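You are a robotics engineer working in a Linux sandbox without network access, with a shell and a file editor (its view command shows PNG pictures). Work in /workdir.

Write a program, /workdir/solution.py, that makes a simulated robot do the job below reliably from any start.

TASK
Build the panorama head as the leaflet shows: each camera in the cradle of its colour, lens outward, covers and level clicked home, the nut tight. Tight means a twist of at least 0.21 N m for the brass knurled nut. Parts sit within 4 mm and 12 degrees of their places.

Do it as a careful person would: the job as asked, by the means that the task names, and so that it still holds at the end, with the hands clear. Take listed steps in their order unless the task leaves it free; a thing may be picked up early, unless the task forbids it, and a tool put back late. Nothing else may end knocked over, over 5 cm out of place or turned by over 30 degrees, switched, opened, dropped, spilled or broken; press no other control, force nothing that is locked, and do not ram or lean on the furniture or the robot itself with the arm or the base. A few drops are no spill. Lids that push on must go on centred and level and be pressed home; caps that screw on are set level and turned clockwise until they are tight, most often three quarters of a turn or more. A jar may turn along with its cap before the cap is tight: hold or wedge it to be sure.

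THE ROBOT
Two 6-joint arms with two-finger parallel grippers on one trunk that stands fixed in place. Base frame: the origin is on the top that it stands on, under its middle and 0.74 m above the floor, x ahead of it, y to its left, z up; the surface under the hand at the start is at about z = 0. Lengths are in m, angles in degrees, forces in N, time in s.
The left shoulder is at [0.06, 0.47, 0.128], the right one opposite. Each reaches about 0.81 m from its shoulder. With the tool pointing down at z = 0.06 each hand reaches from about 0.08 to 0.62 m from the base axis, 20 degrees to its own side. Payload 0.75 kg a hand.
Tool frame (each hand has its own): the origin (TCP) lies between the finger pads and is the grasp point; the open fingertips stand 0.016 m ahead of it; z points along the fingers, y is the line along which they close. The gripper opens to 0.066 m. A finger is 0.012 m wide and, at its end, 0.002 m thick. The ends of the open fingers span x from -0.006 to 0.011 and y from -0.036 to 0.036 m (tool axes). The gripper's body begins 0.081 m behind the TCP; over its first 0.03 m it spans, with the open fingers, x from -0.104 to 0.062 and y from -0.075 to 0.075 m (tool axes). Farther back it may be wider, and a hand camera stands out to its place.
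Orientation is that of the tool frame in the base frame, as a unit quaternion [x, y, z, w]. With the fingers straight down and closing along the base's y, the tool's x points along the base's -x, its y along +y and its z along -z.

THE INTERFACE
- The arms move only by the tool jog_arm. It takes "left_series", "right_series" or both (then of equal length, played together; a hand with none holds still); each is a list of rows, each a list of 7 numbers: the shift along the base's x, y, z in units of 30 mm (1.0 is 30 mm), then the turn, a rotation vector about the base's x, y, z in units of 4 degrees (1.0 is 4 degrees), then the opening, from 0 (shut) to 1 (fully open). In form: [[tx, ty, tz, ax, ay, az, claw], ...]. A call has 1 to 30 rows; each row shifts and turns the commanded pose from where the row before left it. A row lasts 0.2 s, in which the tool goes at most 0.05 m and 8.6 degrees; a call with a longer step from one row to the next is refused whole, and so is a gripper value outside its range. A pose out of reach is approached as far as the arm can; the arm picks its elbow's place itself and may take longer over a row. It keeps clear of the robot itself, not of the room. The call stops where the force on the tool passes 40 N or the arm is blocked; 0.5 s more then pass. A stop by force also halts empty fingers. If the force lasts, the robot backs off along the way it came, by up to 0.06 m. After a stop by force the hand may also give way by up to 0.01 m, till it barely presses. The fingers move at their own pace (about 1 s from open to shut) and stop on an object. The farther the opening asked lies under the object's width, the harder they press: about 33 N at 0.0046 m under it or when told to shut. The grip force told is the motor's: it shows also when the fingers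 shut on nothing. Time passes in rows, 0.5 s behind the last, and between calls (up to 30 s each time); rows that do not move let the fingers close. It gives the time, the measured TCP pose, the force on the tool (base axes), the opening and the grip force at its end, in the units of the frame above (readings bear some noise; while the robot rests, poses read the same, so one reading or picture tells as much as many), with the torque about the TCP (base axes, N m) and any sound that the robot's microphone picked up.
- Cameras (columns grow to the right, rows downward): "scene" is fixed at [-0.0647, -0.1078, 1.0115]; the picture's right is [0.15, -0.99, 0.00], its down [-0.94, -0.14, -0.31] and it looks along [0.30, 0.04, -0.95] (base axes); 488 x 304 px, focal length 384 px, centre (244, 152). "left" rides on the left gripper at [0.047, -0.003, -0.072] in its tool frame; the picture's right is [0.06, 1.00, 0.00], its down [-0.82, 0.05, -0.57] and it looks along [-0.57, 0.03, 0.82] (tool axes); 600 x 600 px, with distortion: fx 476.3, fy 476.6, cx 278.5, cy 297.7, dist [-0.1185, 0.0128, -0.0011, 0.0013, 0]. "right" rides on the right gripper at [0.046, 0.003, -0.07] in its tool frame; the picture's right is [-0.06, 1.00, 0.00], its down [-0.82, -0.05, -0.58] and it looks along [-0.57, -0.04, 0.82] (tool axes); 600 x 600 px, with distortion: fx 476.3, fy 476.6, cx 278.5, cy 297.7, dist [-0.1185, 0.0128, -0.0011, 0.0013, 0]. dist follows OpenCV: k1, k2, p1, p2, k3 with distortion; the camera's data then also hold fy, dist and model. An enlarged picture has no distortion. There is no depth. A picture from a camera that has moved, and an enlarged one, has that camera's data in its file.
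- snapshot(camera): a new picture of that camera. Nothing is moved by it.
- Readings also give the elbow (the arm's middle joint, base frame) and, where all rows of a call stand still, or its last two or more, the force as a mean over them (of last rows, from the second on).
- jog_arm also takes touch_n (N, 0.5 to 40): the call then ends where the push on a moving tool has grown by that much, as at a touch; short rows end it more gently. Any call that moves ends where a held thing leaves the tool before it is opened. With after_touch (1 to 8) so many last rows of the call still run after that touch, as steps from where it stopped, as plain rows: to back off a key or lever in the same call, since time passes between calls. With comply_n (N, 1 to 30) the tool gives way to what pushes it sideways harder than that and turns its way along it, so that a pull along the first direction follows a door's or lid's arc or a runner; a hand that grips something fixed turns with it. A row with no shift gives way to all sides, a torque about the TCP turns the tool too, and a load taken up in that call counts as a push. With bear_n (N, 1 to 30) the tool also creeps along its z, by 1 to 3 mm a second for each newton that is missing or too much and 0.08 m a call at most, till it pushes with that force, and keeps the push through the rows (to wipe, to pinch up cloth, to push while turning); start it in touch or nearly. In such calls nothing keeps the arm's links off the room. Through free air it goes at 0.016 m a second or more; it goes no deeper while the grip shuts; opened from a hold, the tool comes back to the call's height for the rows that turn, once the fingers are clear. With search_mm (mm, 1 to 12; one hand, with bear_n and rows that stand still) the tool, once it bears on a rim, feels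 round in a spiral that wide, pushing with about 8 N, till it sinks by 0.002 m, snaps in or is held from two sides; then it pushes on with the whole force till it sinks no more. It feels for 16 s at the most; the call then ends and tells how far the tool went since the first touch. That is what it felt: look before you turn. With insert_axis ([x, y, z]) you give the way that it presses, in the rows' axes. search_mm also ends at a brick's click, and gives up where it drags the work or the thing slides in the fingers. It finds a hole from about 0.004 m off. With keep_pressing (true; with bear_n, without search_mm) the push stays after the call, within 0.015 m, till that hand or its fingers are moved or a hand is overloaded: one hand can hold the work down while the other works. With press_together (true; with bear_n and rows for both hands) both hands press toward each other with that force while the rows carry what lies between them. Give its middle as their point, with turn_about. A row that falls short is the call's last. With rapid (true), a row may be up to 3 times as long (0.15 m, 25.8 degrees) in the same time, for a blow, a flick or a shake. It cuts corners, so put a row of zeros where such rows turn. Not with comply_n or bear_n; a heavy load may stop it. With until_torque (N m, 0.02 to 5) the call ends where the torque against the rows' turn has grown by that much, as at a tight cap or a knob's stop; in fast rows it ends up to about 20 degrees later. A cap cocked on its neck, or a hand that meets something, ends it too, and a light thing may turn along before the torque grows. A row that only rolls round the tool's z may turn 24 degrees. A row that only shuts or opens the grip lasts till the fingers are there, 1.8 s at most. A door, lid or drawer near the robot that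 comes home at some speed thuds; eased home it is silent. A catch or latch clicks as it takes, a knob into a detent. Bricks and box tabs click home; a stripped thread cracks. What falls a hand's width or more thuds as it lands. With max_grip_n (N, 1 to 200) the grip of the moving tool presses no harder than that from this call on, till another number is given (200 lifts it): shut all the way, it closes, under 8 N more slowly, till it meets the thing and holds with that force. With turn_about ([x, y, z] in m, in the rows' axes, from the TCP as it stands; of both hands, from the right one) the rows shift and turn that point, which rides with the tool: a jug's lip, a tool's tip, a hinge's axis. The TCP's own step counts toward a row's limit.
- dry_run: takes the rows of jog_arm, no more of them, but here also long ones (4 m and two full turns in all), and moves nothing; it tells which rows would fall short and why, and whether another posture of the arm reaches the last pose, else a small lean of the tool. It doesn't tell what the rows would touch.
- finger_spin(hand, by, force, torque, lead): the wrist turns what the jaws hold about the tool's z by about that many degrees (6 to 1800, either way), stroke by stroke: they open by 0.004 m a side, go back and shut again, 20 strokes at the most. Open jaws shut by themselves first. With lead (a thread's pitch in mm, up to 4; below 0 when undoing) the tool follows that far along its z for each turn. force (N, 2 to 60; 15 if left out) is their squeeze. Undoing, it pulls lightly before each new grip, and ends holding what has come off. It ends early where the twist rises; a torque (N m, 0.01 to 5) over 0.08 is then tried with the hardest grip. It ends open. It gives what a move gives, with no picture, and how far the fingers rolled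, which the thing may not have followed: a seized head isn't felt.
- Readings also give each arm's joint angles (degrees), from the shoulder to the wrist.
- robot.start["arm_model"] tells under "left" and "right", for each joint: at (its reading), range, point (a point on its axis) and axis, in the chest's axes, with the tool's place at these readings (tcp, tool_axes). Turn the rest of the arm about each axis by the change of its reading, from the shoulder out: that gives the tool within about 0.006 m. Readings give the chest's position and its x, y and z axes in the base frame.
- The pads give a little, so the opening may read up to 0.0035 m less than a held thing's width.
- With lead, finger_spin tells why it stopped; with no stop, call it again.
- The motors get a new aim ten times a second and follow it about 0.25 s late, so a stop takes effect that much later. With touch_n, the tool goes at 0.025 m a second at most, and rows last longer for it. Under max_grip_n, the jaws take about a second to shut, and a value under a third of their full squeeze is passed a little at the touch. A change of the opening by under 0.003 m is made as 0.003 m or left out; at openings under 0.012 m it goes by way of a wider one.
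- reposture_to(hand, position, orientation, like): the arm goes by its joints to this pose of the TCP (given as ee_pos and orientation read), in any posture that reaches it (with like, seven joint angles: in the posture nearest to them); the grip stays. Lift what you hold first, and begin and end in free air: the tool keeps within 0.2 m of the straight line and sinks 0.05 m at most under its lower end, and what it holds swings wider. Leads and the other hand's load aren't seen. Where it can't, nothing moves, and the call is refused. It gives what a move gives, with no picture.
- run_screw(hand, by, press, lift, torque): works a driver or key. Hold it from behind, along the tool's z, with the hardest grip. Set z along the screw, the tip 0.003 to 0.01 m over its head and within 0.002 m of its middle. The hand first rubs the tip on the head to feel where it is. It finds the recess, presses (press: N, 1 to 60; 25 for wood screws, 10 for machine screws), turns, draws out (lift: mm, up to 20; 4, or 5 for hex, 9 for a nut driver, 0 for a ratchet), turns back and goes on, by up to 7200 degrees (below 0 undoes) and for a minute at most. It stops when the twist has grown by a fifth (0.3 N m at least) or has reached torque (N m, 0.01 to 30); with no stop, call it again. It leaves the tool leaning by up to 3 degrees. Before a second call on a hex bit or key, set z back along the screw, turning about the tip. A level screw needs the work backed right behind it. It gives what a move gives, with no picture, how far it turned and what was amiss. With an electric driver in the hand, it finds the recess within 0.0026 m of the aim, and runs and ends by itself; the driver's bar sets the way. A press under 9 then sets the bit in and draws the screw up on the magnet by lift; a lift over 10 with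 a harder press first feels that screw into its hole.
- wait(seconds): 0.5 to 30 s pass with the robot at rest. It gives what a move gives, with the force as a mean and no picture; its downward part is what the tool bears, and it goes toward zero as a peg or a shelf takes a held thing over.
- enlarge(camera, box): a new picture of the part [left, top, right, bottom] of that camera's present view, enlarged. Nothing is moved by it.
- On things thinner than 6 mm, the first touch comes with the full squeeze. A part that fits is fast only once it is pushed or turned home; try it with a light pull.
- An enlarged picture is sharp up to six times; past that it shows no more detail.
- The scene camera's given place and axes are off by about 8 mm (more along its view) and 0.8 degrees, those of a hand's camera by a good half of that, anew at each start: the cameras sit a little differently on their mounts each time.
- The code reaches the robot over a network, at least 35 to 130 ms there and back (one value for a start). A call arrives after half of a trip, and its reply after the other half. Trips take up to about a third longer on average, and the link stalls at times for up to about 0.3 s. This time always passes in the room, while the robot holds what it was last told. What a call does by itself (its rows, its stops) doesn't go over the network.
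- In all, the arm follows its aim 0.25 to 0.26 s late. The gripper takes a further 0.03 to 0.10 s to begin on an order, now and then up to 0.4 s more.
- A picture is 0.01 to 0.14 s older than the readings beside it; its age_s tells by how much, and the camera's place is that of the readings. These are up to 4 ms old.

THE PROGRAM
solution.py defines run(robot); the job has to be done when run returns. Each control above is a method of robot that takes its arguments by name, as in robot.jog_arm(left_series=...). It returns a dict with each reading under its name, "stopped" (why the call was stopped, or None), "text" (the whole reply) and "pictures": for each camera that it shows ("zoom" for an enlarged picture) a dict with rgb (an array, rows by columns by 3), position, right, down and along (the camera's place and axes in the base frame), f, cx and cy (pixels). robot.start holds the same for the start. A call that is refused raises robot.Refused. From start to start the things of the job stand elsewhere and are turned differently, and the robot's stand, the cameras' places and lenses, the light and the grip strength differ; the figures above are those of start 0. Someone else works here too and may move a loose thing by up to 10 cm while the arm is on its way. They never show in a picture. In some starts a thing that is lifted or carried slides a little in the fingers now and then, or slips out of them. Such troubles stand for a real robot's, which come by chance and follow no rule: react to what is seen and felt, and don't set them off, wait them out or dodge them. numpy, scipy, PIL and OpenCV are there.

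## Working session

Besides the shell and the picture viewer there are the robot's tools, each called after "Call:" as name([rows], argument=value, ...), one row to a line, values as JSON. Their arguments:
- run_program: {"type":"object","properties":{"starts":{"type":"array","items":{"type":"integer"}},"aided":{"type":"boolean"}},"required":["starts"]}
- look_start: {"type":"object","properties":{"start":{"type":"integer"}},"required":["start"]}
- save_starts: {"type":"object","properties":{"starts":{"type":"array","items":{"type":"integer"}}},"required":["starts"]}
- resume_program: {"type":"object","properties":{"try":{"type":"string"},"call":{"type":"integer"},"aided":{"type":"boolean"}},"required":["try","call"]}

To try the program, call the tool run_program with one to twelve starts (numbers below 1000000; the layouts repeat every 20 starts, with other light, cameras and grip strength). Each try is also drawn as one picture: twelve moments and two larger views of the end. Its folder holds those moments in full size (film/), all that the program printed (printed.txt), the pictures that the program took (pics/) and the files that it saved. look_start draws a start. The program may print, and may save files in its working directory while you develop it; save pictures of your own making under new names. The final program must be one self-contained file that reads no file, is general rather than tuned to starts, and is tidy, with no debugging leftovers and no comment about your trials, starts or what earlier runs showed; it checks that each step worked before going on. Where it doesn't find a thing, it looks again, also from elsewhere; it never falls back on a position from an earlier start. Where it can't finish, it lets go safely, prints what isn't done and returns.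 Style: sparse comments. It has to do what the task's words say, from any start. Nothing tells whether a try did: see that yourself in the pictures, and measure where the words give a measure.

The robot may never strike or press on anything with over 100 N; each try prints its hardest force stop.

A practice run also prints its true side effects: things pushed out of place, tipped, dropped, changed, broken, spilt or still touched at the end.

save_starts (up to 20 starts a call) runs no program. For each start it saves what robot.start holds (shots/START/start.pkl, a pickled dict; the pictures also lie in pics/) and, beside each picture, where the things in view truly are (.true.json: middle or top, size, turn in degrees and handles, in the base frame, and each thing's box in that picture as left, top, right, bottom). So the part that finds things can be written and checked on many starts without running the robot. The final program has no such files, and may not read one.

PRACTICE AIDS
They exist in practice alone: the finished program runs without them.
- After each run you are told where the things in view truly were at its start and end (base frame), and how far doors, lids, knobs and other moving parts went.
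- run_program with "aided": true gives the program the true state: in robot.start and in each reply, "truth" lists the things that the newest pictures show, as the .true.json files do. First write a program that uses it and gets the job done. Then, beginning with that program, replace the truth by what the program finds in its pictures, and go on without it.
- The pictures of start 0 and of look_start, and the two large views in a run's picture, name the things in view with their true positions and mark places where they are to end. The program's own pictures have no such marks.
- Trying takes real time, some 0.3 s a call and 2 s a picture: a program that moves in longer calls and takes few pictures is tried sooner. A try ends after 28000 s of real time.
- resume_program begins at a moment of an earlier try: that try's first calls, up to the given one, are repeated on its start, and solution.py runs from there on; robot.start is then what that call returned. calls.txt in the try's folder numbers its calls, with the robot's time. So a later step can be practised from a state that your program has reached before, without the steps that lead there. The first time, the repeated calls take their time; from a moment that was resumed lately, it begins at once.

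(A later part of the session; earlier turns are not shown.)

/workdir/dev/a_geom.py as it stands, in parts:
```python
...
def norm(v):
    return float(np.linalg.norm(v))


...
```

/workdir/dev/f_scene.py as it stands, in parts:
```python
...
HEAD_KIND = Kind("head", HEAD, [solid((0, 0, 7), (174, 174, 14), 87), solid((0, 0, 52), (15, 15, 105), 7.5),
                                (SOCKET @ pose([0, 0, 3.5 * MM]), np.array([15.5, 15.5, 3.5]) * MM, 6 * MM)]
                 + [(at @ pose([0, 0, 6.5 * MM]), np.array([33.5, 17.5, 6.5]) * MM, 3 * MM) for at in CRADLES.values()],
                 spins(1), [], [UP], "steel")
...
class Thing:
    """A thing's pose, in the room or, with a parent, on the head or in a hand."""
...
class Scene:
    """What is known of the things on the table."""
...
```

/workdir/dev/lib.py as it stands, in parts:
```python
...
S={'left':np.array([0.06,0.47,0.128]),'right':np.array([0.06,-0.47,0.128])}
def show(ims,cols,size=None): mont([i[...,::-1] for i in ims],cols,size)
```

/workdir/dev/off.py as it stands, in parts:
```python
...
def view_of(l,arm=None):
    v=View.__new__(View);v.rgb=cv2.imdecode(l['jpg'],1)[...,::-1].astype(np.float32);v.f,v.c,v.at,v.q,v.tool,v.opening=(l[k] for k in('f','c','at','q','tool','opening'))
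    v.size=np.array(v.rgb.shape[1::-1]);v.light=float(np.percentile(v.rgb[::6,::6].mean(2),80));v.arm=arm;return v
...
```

```bash
cd /workdir/dev && cat i_job.py x_common.py off.py t10.py t7.py lib.py build.sh
```

```text
# --------------------------------------------------------------------- job

GRIP = 18.0


@dataclass
class Step:
    """A part, its seat on the head, and how far above that seat it first meets its guide."""
    name: str
    kind: Kind
    seat: np.ndarray
    entry: float
    base: "Step" = None
    clicks: bool = False
    thing: Thing = None


def leaflet_steps():
    steps = [Step("the spacer tube", KINDS["tube"], pose([0, 0, DECK]), POST_TOP - DECK),
             Step("the level", KINDS["level"], SOCKET, 7 * MM, clicks=True)]
    cameras = [Step(f"the {colour} camera", KINDS[colour + " camera"], CRADLES[colour], 13 * MM) for colour in COLOURS]
    cells = [Step(f"the cell of {step.name}", KINDS["cell"], pose([0, 0, 19 * MM]), 25 * MM, step) for step in cameras]
    covers = [Step(f"the cover of {step.name}", KINDS["cover"], pose([0, 0, 44 * MM]), 10 * MM, step, True)
              for step in cameras]
    top = DECK + 58 * MM
    return steps + cameras + cells + covers + [
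        Step("the clamp", KINDS["clamp"], pose([0, 0, top]), POST_TOP - top),
        Step("the nut", KINDS["nut"], pose([0, 0, top + 18 * MM]), POST_TOP - top - 18 * MM)]


class Job:
    def __init__(self, robot):
        self.robot = robot
        self.arms = [Arm(robot, "left"), Arm(robot, "right")]
        self.scene = Scene(self.arms)
        self.steps = leaflet_steps()

    # ---- moving about

    def held(self, arm):
        return next((thing for thing in self.scene.things if thing.parent is arm), None)

    def travel(self, arm, goal, alone=True):
        """Rises by the shoulder, crosses above everything and sinks to the joint angles."""
        if alone:
            self.park(self.arms[arm is self.arms[0]])
        thing = self.held(arm)
        points = hand_points(arm.opening)[0][::5]
        if thing:
            points = np.vstack([points, thing.corners(thing.local)])
        first, last = (raised(arm, q, points, CRUISE) for q in (arm.q, goal))
        lever = np.array([0.5, 0.5, 0.4, 0.3, 0.3, 0.2])
        path = []
        for a, b, pace in ((arm.q, first, 0.025), (first, last, 0.028 if thing else 0.04), (last, goal, 0.02)):
            if np.abs(b - a).max() > 0.01 * DEG:
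                leg = a + np.outer(eased(int(1.3 * np.abs((b - a) * lever).max() / pace) + 3), b - a)
                path += [raised(arm, q, points, CRUISE) for q in leg] if b is last else list(leg)
        if path and arm.follow(path):
            raise Setback("the arm was stopped on its way: " + arm.stopped)

    def park(self, arm):
        q = arm.solve(pose([0.26, 0.42 * arm.side, 0.2], pointing(0, 10 * DEG)))
        if np.abs(q - arm.q)[:3].max() > 8 * DEG:
            self.travel(arm, q, alone=False)

    def stances(self, arm, target, distances, leans, low=0.12):
        """Joint angles from which the camera sees a point, clear of the fingers."""
        turns = [rot(lean * DEG * rz(way) @ EX) for lean in leans for way in np.arange(8 if lean else 1) * 45 * DEG]
        tools = np.array([viewpoint(target, distance, R @ pointing(heading * DEG))
                          for R in turns for heading in range(0, 360, 30) for distance in distances])
        angles = arm.model.rough_joints(tools)
        obstacles, points = self.scene.obstacles(), hand_points(OPENING)[0][::9]
        return [(q, T) for q, T in zip(angles, tools) if posture_cost(q) < 4
                and apply(T, points)[:, 2].min() > low and obstacles.clearance(apply(T, points)) > 0.03]

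    def lookouts(self, arm):
        """Postures high over the table, and how well each shows each point of it."""
        obstacles, points = self.scene.obstacles(), hand_points(OPENING)[0][::9]
        fingers = Backdrop([(mesh, inv(arm.model.mount) @ pose([6 * MM, side * 27 * MM, 0])) for side, mesh in FINGERS.items()])
        options = []
        for waist, shoulder, elbow, lean in itertools.product(range(-15, 106, 15), (-40, -20, 0, 15, 30), (40, 60, 80, 100),
                                                              (0, 20, 40)):
            for roll in range(-150, 151, 50):
                q = np.radians([-arm.side * waist, shoulder, elbow, 0, 180 - lean - shoulder - elbow, roll])
                if posture_cost(q) > 2:
                    continue
                T = arm.model.tool(q)
                hand = apply(T, points)
                if hand[:, 2].min() > 0.17 and obstacles.clearance(hand) > 0.03:
                    options.append((q, coverage(T @ arm.model.mount, fingers)))
        return [np.array(column) for column in zip(*options)]

    def survey(self, arm, need, count):
        """Yields pictures of the places that most need looking at."""
        angles, cover = self.lookouts(arm)
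        side = np.clip(0.5 + arm.side * TABLE[:, 1] / 0.2, 0, 1)
        for _ in range(count):
            best = (cover @ (need * side) / (1 + 0.1 * np.abs(angles - arm.q).max(1))).argmax()
            arm.claw = 1.0
            self.travel(arm, angles[best])
            need *= 1 - 0.7 * cover[best]
            cover[np.abs(angles - angles[best])[:, :5].max(1) < 12 * DEG] *= 0.5
            yield arm.look()

    # ---- calibrating

    def sight_head(self):
        """The head's rough pose, from the fixed camera or, failing that, from the hands'."""
        for arm in self.arms:
            self.park(arm)
        pictures = [*self.robot.start["pictures"].values(), self.robot.snapshot(camera="scene")["pictures"]["scene"]]
        head, score = max((find_head(View(p, white_balance(p["rgb"]))) for p in pictures), key=lambda found: found[1])
        need = np.exp(-(TABLE[:, 1] / 0.2) ** 2)
        views = (view for arm in self.arms for view in self.survey(arm, need, 4))
        while score < 0.5 and (view := next(views, None)):
            head, score = max((head, score), find_head(view), key=lambda found: found[1])
        return head

    def calibrate(self):
        """Views the head from many sides with each hand, and so learns where the hands truly are."""
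        survey, views = Survey(self.arms, self.sight_head()), []
        self.scene.leaflet = easel([survey.head[0, 3] + 0.11, 0])
        weight, prior = np.linalg.inv(spread(0.5 * MM, 0.15 * DEG)), np.linalg.inv(spread(0.02, 5 * DEG))
        for arm in self.arms:
            good = misses = 0
            while good < 7:
                def worth(option):
                    J = survey.expect(arm, option[0])[1]
                    gain = np.linalg.slogdet(np.eye(6) + weight @ J @ survey.covariance @ J.T)[1]
                    tried = sum(view.arm is arm and norm(view.q - option[0]) < 25 * DEG for view in views)
                    return gain - 0.3 * np.abs(option[0] - arm.q).max() - 10 * tried
                self.travel(arm, max(self.stances(arm, survey.head[:3, 3] + [0, 0, 0.02], (0.24, 0.3),
                                                  (0, 15, 30) if good else (0, 10, 20), 0.15 if good else 0.18), key=worth)[0])
                view = arm.look()
                start = survey.expect(arm, view.q)[0] if good > 1 else inv(view.at) @ find_head(view)[0]
                fit = fit_pose(view, [(HEAD, np.eye(4))], start, prior, self.scene.bodies(view), (30, 16, 8, 4, 3), 700)
                views.append(view)
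                note("sighting", arm.name, fit.found, survey.surprise(arm, view.q, fit))
                if fit.found > 0.7 and survey.surprise(arm, view.q, fit) < 60:
                    survey.add(arm, view.q, fit)
                    good, misses = good + 1, 0
                elif (misses := misses + 1) == 3:
                    raise Setback("the head did not stay in sight")
        note("plausible", norm(np.r_[self.arms[0].model.values, self.arms[1].model.values] * survey.prior[3:] ** 0.5) ** 2)
        if sum(norm(arm.model.values / Calibration.SPREAD) ** 2 for arm in self.arms) > 100:
            raise Setback("the sightings of the head disagree")
        self.scene.head = Thing(HEAD_KIND, survey.head)
        for view in views:
            view.tool = view.arm.model.tool(view.q)
            view.at = view.tool @ view.arm.model.mount
        return views

    # ---- picking

    def inspect(self, arm, thing, wide=5 * MM):
        """Measures a loose thing anew; tells whether it is there."""
        view = arm.look(thing.corners(), margin=50)
        T, fit = self.scene.fit(view, thing, np.array([5, 5, 1.5]) * MM, np.array([3, 3, 8]) * DEG, wide=wide)
        note("inspect", thing, T, fit, view)
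        if fit.found > 0.55:
            thing.put(T)
        return fit.found > 0.55

    def pick(self, thing, leg):
        arm = leg.arm
        _, tool, opening = leg.pick.choice(leg.grasp)
        width, before = thing.kind.widths[leg.grasp], thing.middle
        arm.claw = opening / OPENING
        self.travel(arm, arm.solve(leg.pick.course(tool)[2]))
        hold = inv(thing.T) @ tool
        if not self.inspect(arm, thing):
            raise Setback("it is no longer where it was")
        if thing.kind.round:
            tool = shifted(tool, thing.middle - before)
        else:
            tool = thing.T @ hold
        for back, within in ((18 * MM, 1.5 * MM), (0, 1.0 * MM)):
            goal = tool @ pose([0, 0, -back])
            if arm.line(shifted(goal, [0, 0, 1.5 * MM]), 0.008) or arm.force[2] > 16:
                raise Setback("the fingers met something")
            worst = arm.settle(goal, PAD, within, 3 * MM if back else 1 * MM, 2 * DEG, 2 if back else 5)
        note("settled", worst, gap(tool, arm.T))
        self.inspect(arm, thing, 3 * MM)
        arm.grip(0, GRIP)
        note("grip", arm.opening, width)
        if abs(arm.opening - width + 1.5 * MM) > 3 * MM:
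            raise Setback("the fingers did not close on it")
        thing.put(thing.T, arm)
        thing.local[1, 3] -= apply(thing.local @ hold, PAD)[1]
        if arm.line(shifted(arm.T, [0, 0, 18 * MM]), 0.008):
            raise Setback("it did not come up: " + arm.stopped)

    # ---- placing

    def goal_of(self, step):
        return (step.base.thing.T if step.base else self.scene.head.T) @ step.seat

    def measure(self, arm, thing, step, wide):
        """One picture of the held thing and of the head under it."""
        scene, head = self.scene, self.scene.head
        around = self.goal_of(step)[:3, 3] + 0.05 * np.vstack([UP[:2], -UP[:2]])
        view = arm.look(np.vstack([thing.corners(), around]))
        T, fit = scene.fit(view, thing, np.array([2.5, 1, 2.5]) * MM, np.array([3, 6, 4]) * DEG, axes=view.tool[:3, :3],
                           wide=wide)
        note("in hand", thing, T, fit, view)
        if fit.found < 0.45:
            raise Setback("it is not in the fingers as it was")
        thing.put(T, arm)
        T, fit = scene.fit(view, head, np.array([1.5, 1.5, 0.7]) * MM, np.array([0.15, 0.15, 0.6]) * DEG, wide=wide)
        note("head", head, T, fit, view)
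        if fit.found < 0.45:
            raise Setback("the head is not where it was")
        head.put(T)
        if step.base:
            base = step.base.thing
            T, fit = scene.fit(view, base, np.array([0.5, 0.5, 0.2]) * MM, np.array([0.3, 0.2, 0.8]) * DEG, wide=2 * MM)
            note("base", base, T, fit, view)
            base.put(T, head)

    def seating(self, arm, thing, goal, entry):
        """The best of the equal poses in which the held thing can reach a goal."""
        options = Stances(arm, thing, goal, self.scene.obstacles(), entry, grasps=inv(thing.local)[None], upright=17 * DEG)
        if best_grasp([options])[0] is None:
            raise Setback("it cannot be fitted as it is held")
        return inv(goal) @ options.choice(0)[0]

    def insert(self, arm, thing, step):
        turn = self.seating(arm, thing, self.goal_of(step), step.entry)

        def tool(height):
            goal = self.goal_of(step) @ turn
            if thing.kind.round:
                goal = goal @ pose(R=rz(rotvec(goal[:3, :3].T @ wanted[:3, :3] @ thing.local[:3, :3])[2]))
            return shifted(goal, [0, 0, height]) @ inv(thing.local)

        def height():
            return thing.T[2, 3] - self.goal_of(step)[2, 3]

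        def poised(above):
            q = arm.solve(tool(step.entry))
            if q is None:
                raise Setback("its place is out of reach")
            return arm.at_height(q, thing.local[:3, 3], self.goal_of(step)[2, 3] + step.entry + above)

        wanted = self.goal_of(step) @ turn @ inv(thing.local)
        if thing.kind.name == "nut":
            wanted = wanted @ pose(R=rz(-155 * DEG - arm.solve(wanted)[5]))
        self.travel(arm, raised(arm, poised(HOVER), thing.corners(thing.local), CRUISE))
        self.measure(arm, thing, step, 5 * MM)
        arm.follow(arm.q + np.outer(eased(10), poised(9 * MM) - arm.q))
        self.measure(arm, thing, step, 2.5 * MM)
        point = thing.local[:3, 3]
        worst = arm.settle(tool(step.entry), point, 0.4 * MM, ahead=True, tries=10)
        note("aimed", worst, height())
        arm.follow([arm.at_height(arm.q, point, self.goal_of(step)[2, 3] + step.entry + h) for h in np.array([5, 3]) * MM], fine=True)
        worst = arm.settle(tool(step.entry), point, 0.4 * MM, ahead=True, tries=5)
        note("aimed", worst, height(), gap(self.goal_of(step) @ turn, thing.T), truth=thing)
        arm.follow([arm.at_height(arm.q, point, self.goal_of(step)[2, 3] + step.entry - h) for h in np.array([-1, 1, 3, 5]) * MM],
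                   fine=True, touching=True, rest=2)
        note("entered", height(), gap(self.goal_of(step) @ turn, thing.T), arm.force, truth=thing)
        if thing.kind.name == "nut":
            return
        while height() > 14 * MM:
            arm.line(tool(max(height() - 25 * MM, 8 * MM)), 0.005, touching=True, rest=2)
            note("down", height(), gap(self.goal_of(step) @ turn, thing.T), arm.force)
            if arm.force[2] > 14:
                raise Setback("it does not go in")
        arm.line(tool(-1 * MM), 0.003, touching=True, rest=2)
        note("seated", height(), gap(self.goal_of(step) @ turn, thing.T), arm.force, truth=thing)
        for force in (10, 15, 20, 25, 30) if step.clicks else (6,):
            arm.bear(-force * EZ, point)
            note("borne", force, height(), gap(self.goal_of(step) @ turn, thing.T), arm.force, said(arm), truth=thing)
            if "heard" in arm.text:
                break
        arm.bear(-2 * EZ, point)
        thing.put(self.goal_of(step) @ turn, self.scene.head)
        step.thing = thing
        self.release(arm)
        view = arm.look(thing.corners(), margin=60)
        T, fit = self.scene.fit(view, thing, np.array([1, 1, 2]) * MM, 1.5 * DEG, wide=4 * MM)
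        note("after", thing, T, fit, view, truth=thing)

    def release(self, arm):
        arm.grip(arm.opening + 9 * MM)
        arm.follow(arm.q + np.outer(eased(6), arm.at_height(arm.q, PAD, apply(arm.T, PAD)[2] + 22 * MM) - arm.q))

    def set_down(self, arm, thing, stop):
        goal = stop @ self.seating(arm, thing, stop, 5 * MM)
        self.travel(arm, arm.solve(shifted(goal, [0, 0, 20 * MM]) @ inv(thing.local)))
        view = arm.look(thing.corners())
        T, fit = self.scene.fit(view, thing, np.array([2.5, 1, 2.5]) * MM, np.array([3, 6, 4]) * DEG, axes=view.tool[:3, :3])
        note("in hand", thing, T, fit, view)
        thing.put(T, arm)
        tool = goal @ inv(thing.local)
        arm.line(shifted(tool, [0, 0, 5 * MM]), 0.006)
        arm.settle(shifted(tool, [0, 0, 4 * MM]), thing.local[:3, 3], 2 * MM, 2 * MM)
        arm.line(shifted(tool, [0, 0, -1.5 * MM]), 0.003, touching=True)
        note("set down", gap(goal, thing.T), arm.force, truth=thing)
        thing.put(goal)
        self.release(arm)

    def do(self, step):
        while step.thing is None:
            loose = [thing for thing in self.scene.things if thing.kind is step.kind and thing.parent is None]
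            leg, thing = min(((plan_carry(self.scene, thing, self.goal_of(step), step.entry), thing) for thing in loose),
                             key=lambda option: option[0].cost)
            if leg.arm is None:
                raise Setback("no way to carry it was found")
            note("PLAN", step.name, leg.arm.name, leg.cost, leg.stopover is not None, math.degrees(math.acos(-leg.pick.choice(leg.grasp)[1][2, 2])))
            self.pick(thing, leg)
            if leg.stopover is None:
                self.insert(leg.arm, thing, step)
                return leg.arm, thing
            self.set_down(leg.arm, thing, leg.stopover)


import pickle, time, os, sys
np.set_printoptions(precision=1, suppress=True, linewidth=200)
LOG, CALLS, CTX = [], [], {}
def keep(view, **k):
    LOG.append(dict(jpg=cv2.imencode('.jpg', np.clip(view.rgb[..., ::-1], 0, 255).astype(np.uint8), [1, 95])[1], f=view.f, c=view.c, at=view.at, q=view.q, tool=view.tool, opening=view.opening, arm=view.arm.name, call=len(CALLS), **k))
def dump(**k):
    pickle.dump(dict(log=LOG, calls=CALLS, first=CTX.get('first', 0), **k), open('log.pkl', 'wb'))
class Recorder:
    def __init__(self, robot): self._r = robot; self.start = robot.start; self.Refused = robot.Refused; self.truth = robot.start.get('truth')
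    def __getattr__(self, name):
        def call(**k):
            r = getattr(self._r, name)(**k); self.truth = r.get('truth') or self.truth
            CALLS.append((name, k, {a: b for a, b in r.items() if a not in ('pictures',)})); return r
        return call
def said(arm):
    return [l for l in arm.text.split('\n') if not l.startswith(('left', 'right', 'chest', 'time', 'stops so'))]
def fmt(x):
    if isinstance(x, np.ndarray) and x.shape == (6,): return str(x / [MM, MM, MM, DEG, DEG, DEG])
    if isinstance(x, float): return '%.1f' % (x / MM) + 'mm' if abs(x) < 0.11 else '%.2f' % x
    return str(x)
def note(what, *a, truth=None):
    if a and isinstance(a[0], Thing):
        thing, T, fit, view = a; g = gap(thing.T, T)
        keep(view, what=what, kind=thing.kind.name, T=T, T0=thing.T, found=fit.found, scene=[(t.kind.name, t.T) for t in CTX['job'].scene.standing() + [t for t in CTX['job'].scene.things if t.parent is view.arm]])
        s = '#%d %s found %.2f/%d %s' % (len(LOG) - 1, thing.kind.name, fit.found, fit.points, fmt(g))
    else: s = ' '.join(map(fmt, a))
    if truth is not None and CTX['job'].robot.truth and 'G' in CTX:
        c = apply(inv(CTX['G']), truth.middle); t = min((t for t in CTX['job'].robot.truth if truth.kind.name.split()[-1] in t['name'].split()[-1]), key=lambda t: norm(c - t['centre']), default=None)
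        if t: s += ' | true-est %s tilt %s z %s' % ((t['centre'] - c) / MM, t.get('tilt'), t.get('foot_top_z'))
    print('%4d %s %s' % (len(CALLS), what, s))
def truth_frame(head, truth):
    t = [t for t in truth if t['name'] == 'round steel head'][0]
    return head @ inv(pose([t['centre'][0], t['centre'][1], 0], rz(t['yaw'] * DEG)))
def things_from_truth(scene, truth, G):
    for t in truth:
        if 'yaw' not in t: continue
        n = t['name']; last = n.split()[-1]; key = n.split()[0] + ' camera' if last == 'camera' else last
        R = rz(t['yaw'] * DEG)
        if last == 'tray': scene.trays.append(Thing(TRAY_KINDS['parts' in n], G @ pose([*t['centre'][:2], 0], R)))
        elif key in KINDS: scene.things.append(Thing(KINDS[key], G @ KINDS[key].resting(t['centre'], R, t['foot_top_z'][0])))
POINTS = {}
def checkpoint(job):
    sc = job.scene; owner = lambda t: None if t.parent is None else 'head' if t.parent is sc.head else job.arms.index(t.parent)
    POINTS[len(CALLS) + CTX.get('first', 0)] = pickle.dumps(dict(
        start=CTX['start'], G=CTX.get('G'), arms=[(a.model.values, a.aim, a.bias, a.claw) for a in job.arms], head=sc.head.T, fixtures=sc.fixtures, leaflet=sc.leaflet,
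        trays=[(TRAY_KINDS.index(t.kind), t.local) for t in sc.trays], things=[(t.kind.name, t.local, owner(t)) for t in sc.things],
        steps=[None if s.thing is None else sc.things.index(s.thing) for s in job.steps]))
    pickle.dump(POINTS, open('points.pkl', 'wb')); print('checkpoint', len(CALLS) + CTX.get('first', 0))
def small_start(start):
    s = {k: v for k, v in start.items() if k != 'pictures'}
    s['pictures'] = {k: dict(v, rgb=v['rgb'][::2, ::2].copy()) for k, v in start['pictures'].items()}
    return s
def restore(robot, run, call):
    d = pickle.loads(pickle.load(open('/workdir/runs/%s/points.pkl' % run, 'rb'))[call]); now = robot.start
    robot.start = CTX['start'] = d['start']; CTX['G'] = d['G']; CTX['first'] = call; job = CTX['job'] = Job(robot); sc = job.scene
    for a, (a.model.values, a.aim, a.bias, a.claw) in zip(job.arms, d['arms']): a.take(now)
    sc.head = Thing(HEAD_KIND, d['head']); sc.fixtures = d['fixtures']; sc.leaflet = d.get('leaflet', sc.leaflet); sc.trays = [Thing(TRAY_KINDS[k], T) for k, T in d['trays']]
    sc.things = [Thing(KINDS[n], T, None if o is None else sc.head if o == 'head' else job.arms[o]) for n, T, o in d['things']]
    for s, k in zip(job.steps, d['steps']): s.thing = None if k is None else sc.things[k]
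    return job
from lib import *
exec(open('/workdir/dev/x_common.py').read())
class Dummy: pass
def offline(run,call):
    L=pickle.load(open(f'/workdir/runs/{run}/log.pkl','rb'));r=Dummy();r.start=L['calls'][call-1-L.get('first',0)][2]
    if 'left_ee_pos' not in r.start: r.start=[c[2] for c in L['calls'][:call] if 'left_ee_pos' in c[2]][-1]
    return restore(r,run,call),L
def view_of(l,arm=None):
    v=View.__new__(View);v.rgb=cv2.imdecode(l['jpg'],1)[...,::-1].astype(np.float32);v.f,v.c,v.at,v.q,v.tool,v.opening=(l[k] for k in('f','c','at','q','tool','opening'))
    v.size=np.array(v.rgb.shape[1::-1]);v.light=float(np.percentile(v.rgb[::6,::6].mean(2),80));v.arm=arm;return v
ALL=dict(KINDS,head=HEAD_KIND,**{k.name:k for k in TRAY_KINDS})
def fingers(v): return [(m,inv(v.at)@v.tool@pose([0,s*v.opening/2,0])) for s,m in FINGERS.items()]
def rundir(n): return sorted(glob.glob('/workdir/runs/%s*'%n))[0]
def scene_of(l):
    class A: pass
    sc=Scene([]);v=view_of(l,A());sc.arms=[v.arm];v.arm.T=v.tool;thing=None
    for n,T in l['scene']:
        t=Thing(ALL[n],T)
        if n=='head': sc.head=t
        elif 'tray' in n: sc.trays.append(t)
        else: sc.things.append(t)
        if n==l['kind'] and np.allclose(T,l['T0']): thing=t
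    return sc,v,thing


def run(robot):
    robot = Recorder(robot); job = CTX['job'] = Job(robot); CTX['start'] = small_start(robot.start)
    truth = robot.start['truth']; out = sys.stdout; sys.stdout = open('notes.txt', 'w')
    try:
        for arm in job.arms: arm.reposture(arm.q)
        for k in range(3):
            try: views = job.calibrate(); break
            except Setback as e: print('SETBACK', e, file=out)
        CTX['G'] = truth_frame(job.scene.head.T, robot.truth); checkpoint(job)
        need = (job.scene.obstacles().distances(TABLE)[:3].min(0) > 0) * 1.0
        for arm in job.arms[::-1]: views += list(job.survey(arm, need, 6))
        for v in views: keep(v)
    finally:
        sys.stdout.close(); sys.stdout = out
        dump(values=[a.model.values for a in job.arms], G=CTX.get('G'), truth=[t for c in CALLS for t in c[2].get('truth') or []][::-1] + truth)


def refresh(job):
    for arm in job.arms: job.park(arm)
    job.robot.snapshot(camera='scene'); sc = Scene(job.arms); things_from_truth(sc, job.robot.truth, CTX['G'])
    for new in sc.things:
        same = [t for t in job.scene.things if t.kind is new.kind]
        if min(norm(t.middle - new.middle) for t in same) > 0.012:
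            lost = [t for t in same if t.parent is None and min(norm(t.middle - o.middle) for o in sc.things) > 0.012]
            min(lost, key=lambda t: norm(t.middle - new.middle)).put(new.T)


def run(robot):
    robot = Recorder(robot); job = CTX['job'] = Job(robot); truth = robot.start['truth']; CTX['start'] = small_start(robot.start)
    print(os.getcwd(), os.path.exists('/workdir/runs/014_start2/log.pkl'))
    try:
        view = View(robot.enlarge(camera='scene', box=[0, 0, 488, 304])['pictures']['zoom'])
        head, score = find_head(view)
        job.scene.fixtures.append(solid((640, 0, 60), (320, 500, 100), 0, ry(-54 * DEG)))
        for arm in job.arms: arm.reposture(arm.q)
        job.calibrate(head)
        CTX['G'] = truth_frame(job.scene.head.T, truth); things_from_truth(job.scene, truth, CTX['G'])
        for step in job.steps[:-1]:
            for attempt in range(2):
                try:
                    job.do(step); break
                except Setback as e:
                    print('SETBACK', e); refresh(job)
            checkpoint(job)
    finally:
        dump(values=[a.model.values for a in job.arms], G=CTX.get('G'))
import sys,pickle,time,os,json,glob
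sys.path.insert(0,'/workdir/dev')
from mont import mont
for f in ('a_geom','b_mesh','c_shapes','d_fit','e_arm','f_scene','g_find','h_plan','i_job','dbg'):
    if os.path.exists(f'/workdir/dev/{f}.py'): exec(compile(open(f'/workdir/dev/{f}.py').read(),f,'exec'))
np.set_printoptions(precision=2,suppress=True,linewidth=170)
S={'left':np.array([0.06,0.47,0.128]),'right':np.array([0.06,-0.47,0.128])}
def show(ims,cols,size=None): mont([i[...,::-1] for i in ims],cols,size)
#!/bin/sh
# build.sh [extra files]: concatenates the modules (+ experiment) into solution.py
cd /workdir/dev; cat [a-k]_*.py "$@" > ../solution.py; python -c "import ast;ast.parse(open('/workdir/solution.py').read())" && wc -l ../solution.py
```

```bash
cd /workdir/dev && cat mont.py dbg.py see.py; cat > ds.py <<'E'
from off import *
RUNS=['021_start0']+['022_start%d'%k for k in (1,3,5,8,13,14,17,18,19)]
class A:
    def __init__(s,name): s.name=name; s.shoulder=S[name]
def load(run):
    L=pickle.load(open(f'/workdir/runs/{run}/log.pkl','rb'))
    P=pickle.load(open(f'/workdir/runs/{run}/points.pkl','rb'));d=pickle.loads(P[max(P)])
    arms={n:A(n) for n in S}
    views=[view_of(l,arms[l['arm']]) for l in L['log'] if 'what' not in l]
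    sc=Scene(list(arms.values()));sc.head=Thing(HEAD_KIND,d['head'])
    seen=[];
    for t in L['truth']:
        if 'yaw' not in t: continue
        if not any(t['name']==s['name'] and norm(np.array(t['centre'])-s['centre'])<0.012 for s in seen): seen.append(t)
    return sc,views,L['G'],seen
if __name__=='__main__':
    sc,views,G,truth=load(RUNS[int(sys.argv[1])])
    print(len(views));
    for t in truth: print(t['name'],t['centre'],t['yaw'],t.get('tilt'),t['foot_top_z'])
    show([np.clip(views[int(k)].rgb,0,255).astype(np.uint8) for k in sys.argv[2:]],2)
E
python ds.py 0 -1 -3 -8 -10
```

```text
import sys,cv2,numpy as np,glob
def mont(ims,cols,size=None,out='/workdir/pics/a.png'):
    ims=[cv2.imread(i) if isinstance(i,str) else i for i in ims]
    if size: ims=[cv2.resize(i,(size,int(size*i.shape[0]/i.shape[1])),interpolation=cv2.INTER_AREA if size<i.shape[1] else cv2.INTER_CUBIC) for i in ims]
    H=max(i.shape[0] for i in ims);W=max(i.shape[1] for i in ims)
    rows=(len(ims)+cols-1)//cols
    M=np.zeros((rows*H,cols*W,3),np.uint8)
    for k,i in enumerate(ims): M[k//cols*H:k//cols*H+i.shape[0],k%cols*W:k%cols*W+i.shape[1]]=i
    cv2.imwrite(out,M)
if __name__=='__main__':
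    cols=int(sys.argv[1]);size=int(sys.argv[2]);mont(sys.argv[3:],cols,size)
def draw(view,bodies,others=(),count=900,scale=1,img=None,col=(255,255,0)):
    im=np.clip(view.rgb*(170/max(view.light,60)),0,255).astype(np.uint8) if img is None else img
    if img is None and scale!=1: im=cv2.resize(im,None,fx=scale,fy=scale,interpolation=cv2.INTER_CUBIC)
    im=np.ascontiguousarray(im)
    bd=Backdrop(list(bodies)+list(others))
    for m,T in bodies:
        c=contour(view,m,T,bd,count)
        for u in c.uv: cv2.circle(im,tuple(np.round(((u+0.5)*scale-0.5)*16).astype(int)),14,col,-1,cv2.LINE_AA,4)
    return im
def info6(pos,ang): return np.diag(1/np.r_[np.ones(3)*pos,np.ones(3)*ang]**2)
from off import *
L=pickle.load(open(rundir(sys.argv[1])+'/log.pkl','rb'))['log'];ims=[]
for i in map(int,sys.argv[2:]):
    l=L[i];v=view_of(l)
    im=draw(v,[(ALL[l['kind']].mesh,inv(v.at)@l['T'])] if 'T' in l else [],fingers(v),count=220)
    cv2.putText(im,'%d %s %s %.2f'%(i,l.get('what'),l.get('kind'),l.get('found',0)),(5,20),0,0.6,(255,0,255),2);ims.append(im)
show(ims,min(3,len(ims)) if len(ims)!=4 else 2,520)
26
green clamp parts tray [0.309, -0.279, 0.005] -88.0 0 [0.0, 0.009]
white bubble level [0.257, -0.274, 0.015] -142.0 0 [0.004, 0.026]
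brass knurled nut [0.326, -0.407, 0.008] -33.0 0 [0.0, 0.016]
black cell cover [0.19, -0.273, 0.011] 100.0 0 [0.004, 0.017]
black cell cover [0.133, -0.241, 0.007] -102.0 0 [0.0, 0.013]
black cell cover [0.203, -0.207, 0.011] 4.0 0 [0.004, 0.017]
orange three-armed clamp [0.375, -0.278, 0.013] -88.0 0 [0.004, 0.022]
silver spacer tube [0.365, -0.192, 0.033] -92.0 0 [0.004, 0.062]
yellow power cell [0.437, 0.122, 0.021] -90.0 0 [0.004, 0.038]
blue mini camera [0.409, 0.252, 0.026] -6.0 0 [0.004, 0.048]
yellow power cell [0.422, 0.051, 0.006] 16.0 90 [0.0, 0.011]
green mini camera [0.252, 0.177, 0.026] 15.0 0 [0.004, 0.048]
yellow power cell [0.363, 0.132, 0.021] 60.0 0 [0.004, 0.038]
red mini camera [0.23, 0.255, 0.026] -147.0 0 [0.004, 0.048]
round steel head [0.318, -0.05, 0.052] -90.0 0 [0.0, 0.104]
green camera tray [0.318, 0.185, 0.007] -90.0 0 [0.0, 0.014]
panorama head leaflet [0.592, -0.128, 0.133] -89.0 0 [0.0, 0.265]
```

View /workdir/pics/a.png

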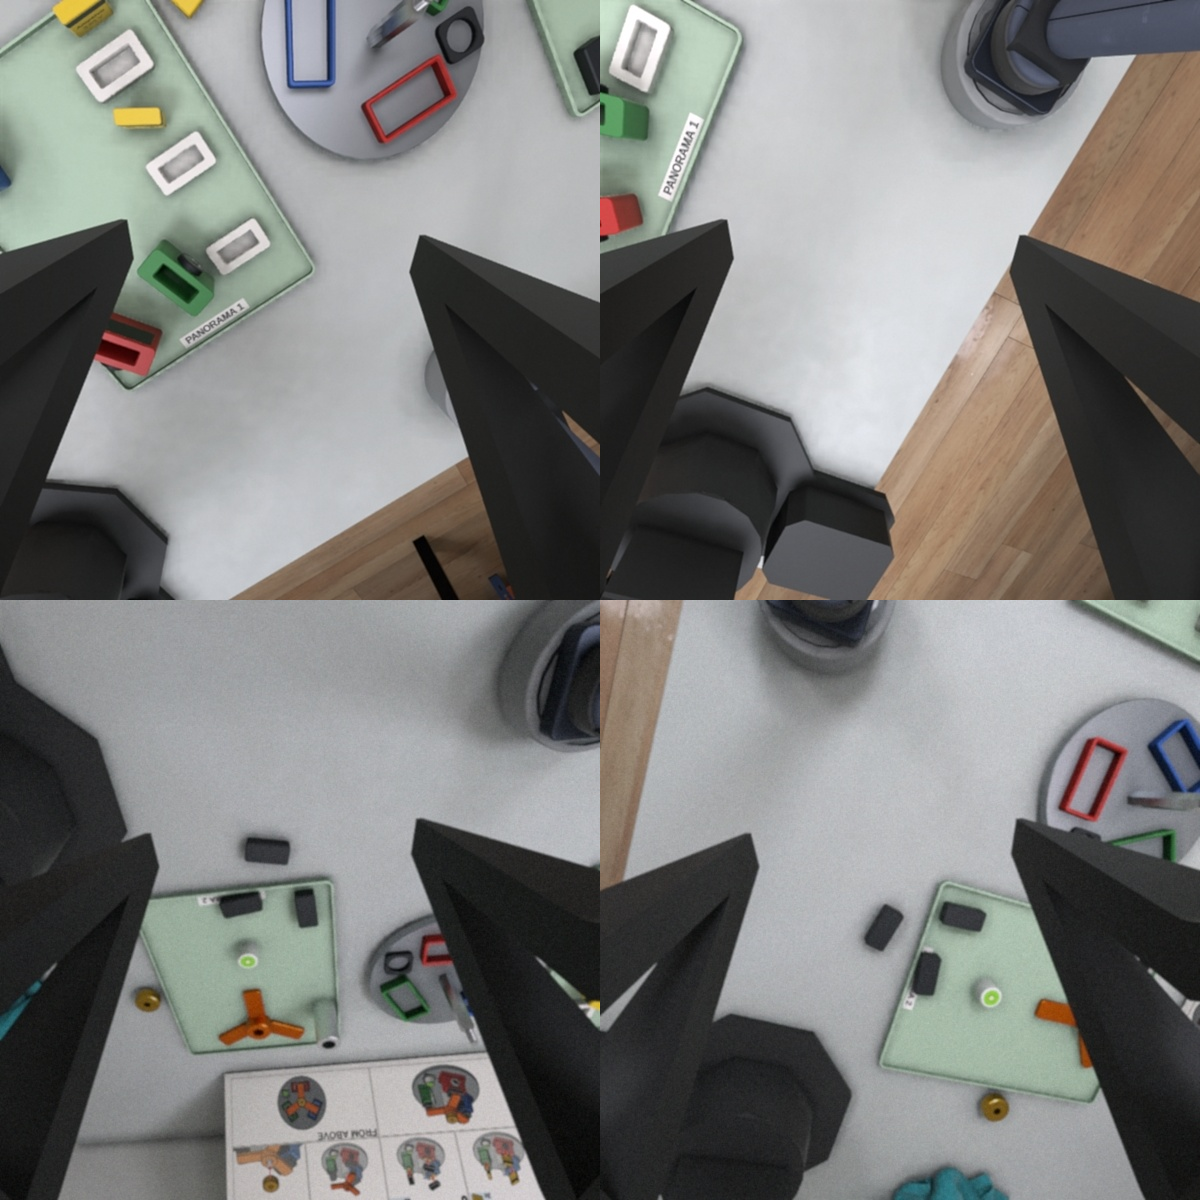

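```bash
cd /workdir && python dev/mont.py 5 320 $(for k in $(seq 0 19); do ls shots/$k/pics/*scene*.png | head -1; done); grep -i -E "tray|leaflet|^start|^==" all_truth.txt | head -90 | cut -c1-120
```

```text
START 0
   green clamp parts tray     [0.309, -0.279, 0.005] [0.21, 0.27, 0.009] -88.0 0 [0.0, 0.009] 
   green camera tray          [0.318, 0.185, 0.007] [0.21, 0.27, 0.014] -90.0 0 [0.0, 0.014] 
START 1
   green camera tray          [0.317, 0.235, 0.007] [0.21, 0.27, 0.014] -78.0 0 [0.0, 0.014] 
   green clamp parts tray     [0.318, -0.235, 0.005] [0.21, 0.27, 0.009] -90.0 0 [0.0, 0.009] 
START 2
   green camera tray          [0.385, 0.224, 0.007] [0.21, 0.27, 0.014] -93.0 0 [0.0, 0.014] 
   green clamp parts tray     [0.368, -0.235, 0.005] [0.21, 0.27, 0.009] -90.0 0 [0.0, 0.009] 
START 3
   green camera tray          [0.323, 0.278, 0.007] [0.21, 0.27, 0.014] -86.0 0 [0.0, 0.014] 
   green clamp parts tray     [0.318, -0.185, 0.005] [0.21, 0.27, 0.009] -90.0 0 [0.0, 0.009] 
START 4
   green camera tray          [0.321, 0.299, 0.007] [0.21, 0.27, 0.014] -87.0 0 [0.0, 0.014] 
   green clamp parts tray     [0.318, -0.185, 0.005] [0.21, 0.27, 0.009] -90.0 0 [0.0, 0.009] 
   panorama head leaflet      [0.597, 0.003, 0.133] [0.42, 0.193, 0.265] -89.0 0 [0.0, 0.265] 
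START 5
   green clamp parts tray     [0.368, -0.285, 0.005] [0.21, 0.27, 0.009] -90.0 0 [0.0, 0.009] 
   green camera tray          [0.365, 0.189, 0.007] [0.21, 0.27, 0.014] -94.0 0 [0.0, 0.014] 
START 6
   green camera tray          [0.367, 0.236, 0.007] [0.21, 0.27, 0.014] -88.0 0 [0.0, 0.014] 
   green clamp parts tray     [0.368, -0.235, 0.005] [0.21, 0.27, 0.009] -90.0 0 [0.0, 0.009] 
START 7
   green camera tray          [0.368, 0.235, 0.007] [0.21, 0.27, 0.014] -90.0 0 [0.0, 0.014] 
   green clamp parts tray     [0.368, -0.234, 0.005] [0.21, 0.27, 0.009] -90.0 0 [0.0, 0.009] 
   panorama head leaflet      [0.651, 0.013, 0.133] [0.42, 0.193, 0.265] -90.0 0 [0.0, 0.265] 
START 8
   green clamp parts tray     [0.368, -0.235, 0.005] [0.21, 0.27, 0.009] -90.0 0 [0.0, 0.009] 
   green camera tray          [0.368, 0.235, 0.007] [0.21, 0.27, 0.014] -90.0 0 [0.0, 0.014] 
START 9
   green camera tray          [0.361, 0.243, 0.007] [0.21, 0.27, 0.014] -89.0 0 [0.0, 0.014] 
   green clamp parts tray     [0.368, -0.234, 0.005] [0.21, 0.27, 0.009] 0.0 0 [0.0, 0.009] 
START 10
   green clamp parts tray     [0.318, -0.235, 0.005] [0.21, 0.27, 0.009] -90.0 0 [0.0, 0.009] 
   green camera tray          [0.327, 0.247, 0.007] [0.21, 0.27, 0.014] -92.0 0 [0.0, 0.014] 
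START 11
   green clamp parts tray     [0.368, -0.185, 0.005] [0.21, 0.27, 0.009] -90.0 0 [0.0, 0.009] 
   green camera tray          [0.384, 0.29, 0.007] [0.21, 0.27, 0.014] -92.0 0 [0.0, 0.014] 
START 12
   green camera tray          [0.373, 0.207, 0.007] [0.21, 0.27, 0.014] -83.0 0 [0.0, 0.014] 
   green clamp parts tray     [0.389, -0.286, 0.005] [0.21, 0.27, 0.009] -91.0 0 [0.0, 0.009] 
   panorama head leaflet      [0.637, -0.067, 0.133] [0.42, 0.193, 0.265] -90.0 0 [0.0, 0.265] 
START 13
   green camera tray          [0.308, 0.198, 0.007] [0.21, 0.27, 0.014] -91.0 0 [0.0, 0.014] 
   green clamp parts tray     [0.318, -0.285, 0.005] [0.21, 0.27, 0.009] -90.0 0 [0.0, 0.009] 
START 14
   green camera tray          [0.358, 0.2, 0.007] [0.21, 0.27, 0.014] -89.0 0 [0.0, 0.014] 
   green clamp parts tray     [0.368, -0.285, 0.005] [0.21, 0.27, 0.009] -90.0 0 [0.0, 0.009] 
START 15
   green camera tray          [0.318, 0.285, 0.007] [0.21, 0.27, 0.014] -90.0 0 [0.0, 0.014] 
   green clamp parts tray     [0.338, -0.19, 0.005] [0.21, 0.27, 0.009] -94.0 0 [0.0, 0.009] 
START 16
   green camera tray          [0.311, 0.193, 0.007] [0.21, 0.27, 0.014] -98.0 0 [0.0, 0.014] 
   panorama head leaflet      [0.589, -0.064, 0.133] [0.42, 0.193, 0.265] -94.0 0 [0.0, 0.265] 
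START 17
   green clamp parts tray     [0.368, -0.235, 0.005] [0.21, 0.27, 0.009] -90.0 0 [0.0, 0.009] 
   green camera tray          [0.368, 0.235, 0.007] [0.21, 0.27, 0.014] -90.0 0 [0.0, 0.014] 
START 18
   green camera tray          [0.368, 0.235, 0.007] [0.21, 0.27, 0.014] -90.0 0 [0.0, 0.014] 
   green clamp parts tray     [0.368, -0.235, 0.005] [0.21, 0.27, 0.009] -90.0 0 [0.0, 0.009] 
START 19
   green camera tray          [0.356, 0.29, 0.007] [0.21, 0.27, 0.014] -75.0 0 [0.0, 0.014] 
   green clamp parts tray     [0.368, -0.185, 0.005] [0.21, 0.27, 0.009] -90.0 0 [0.0, 0.009] 
```

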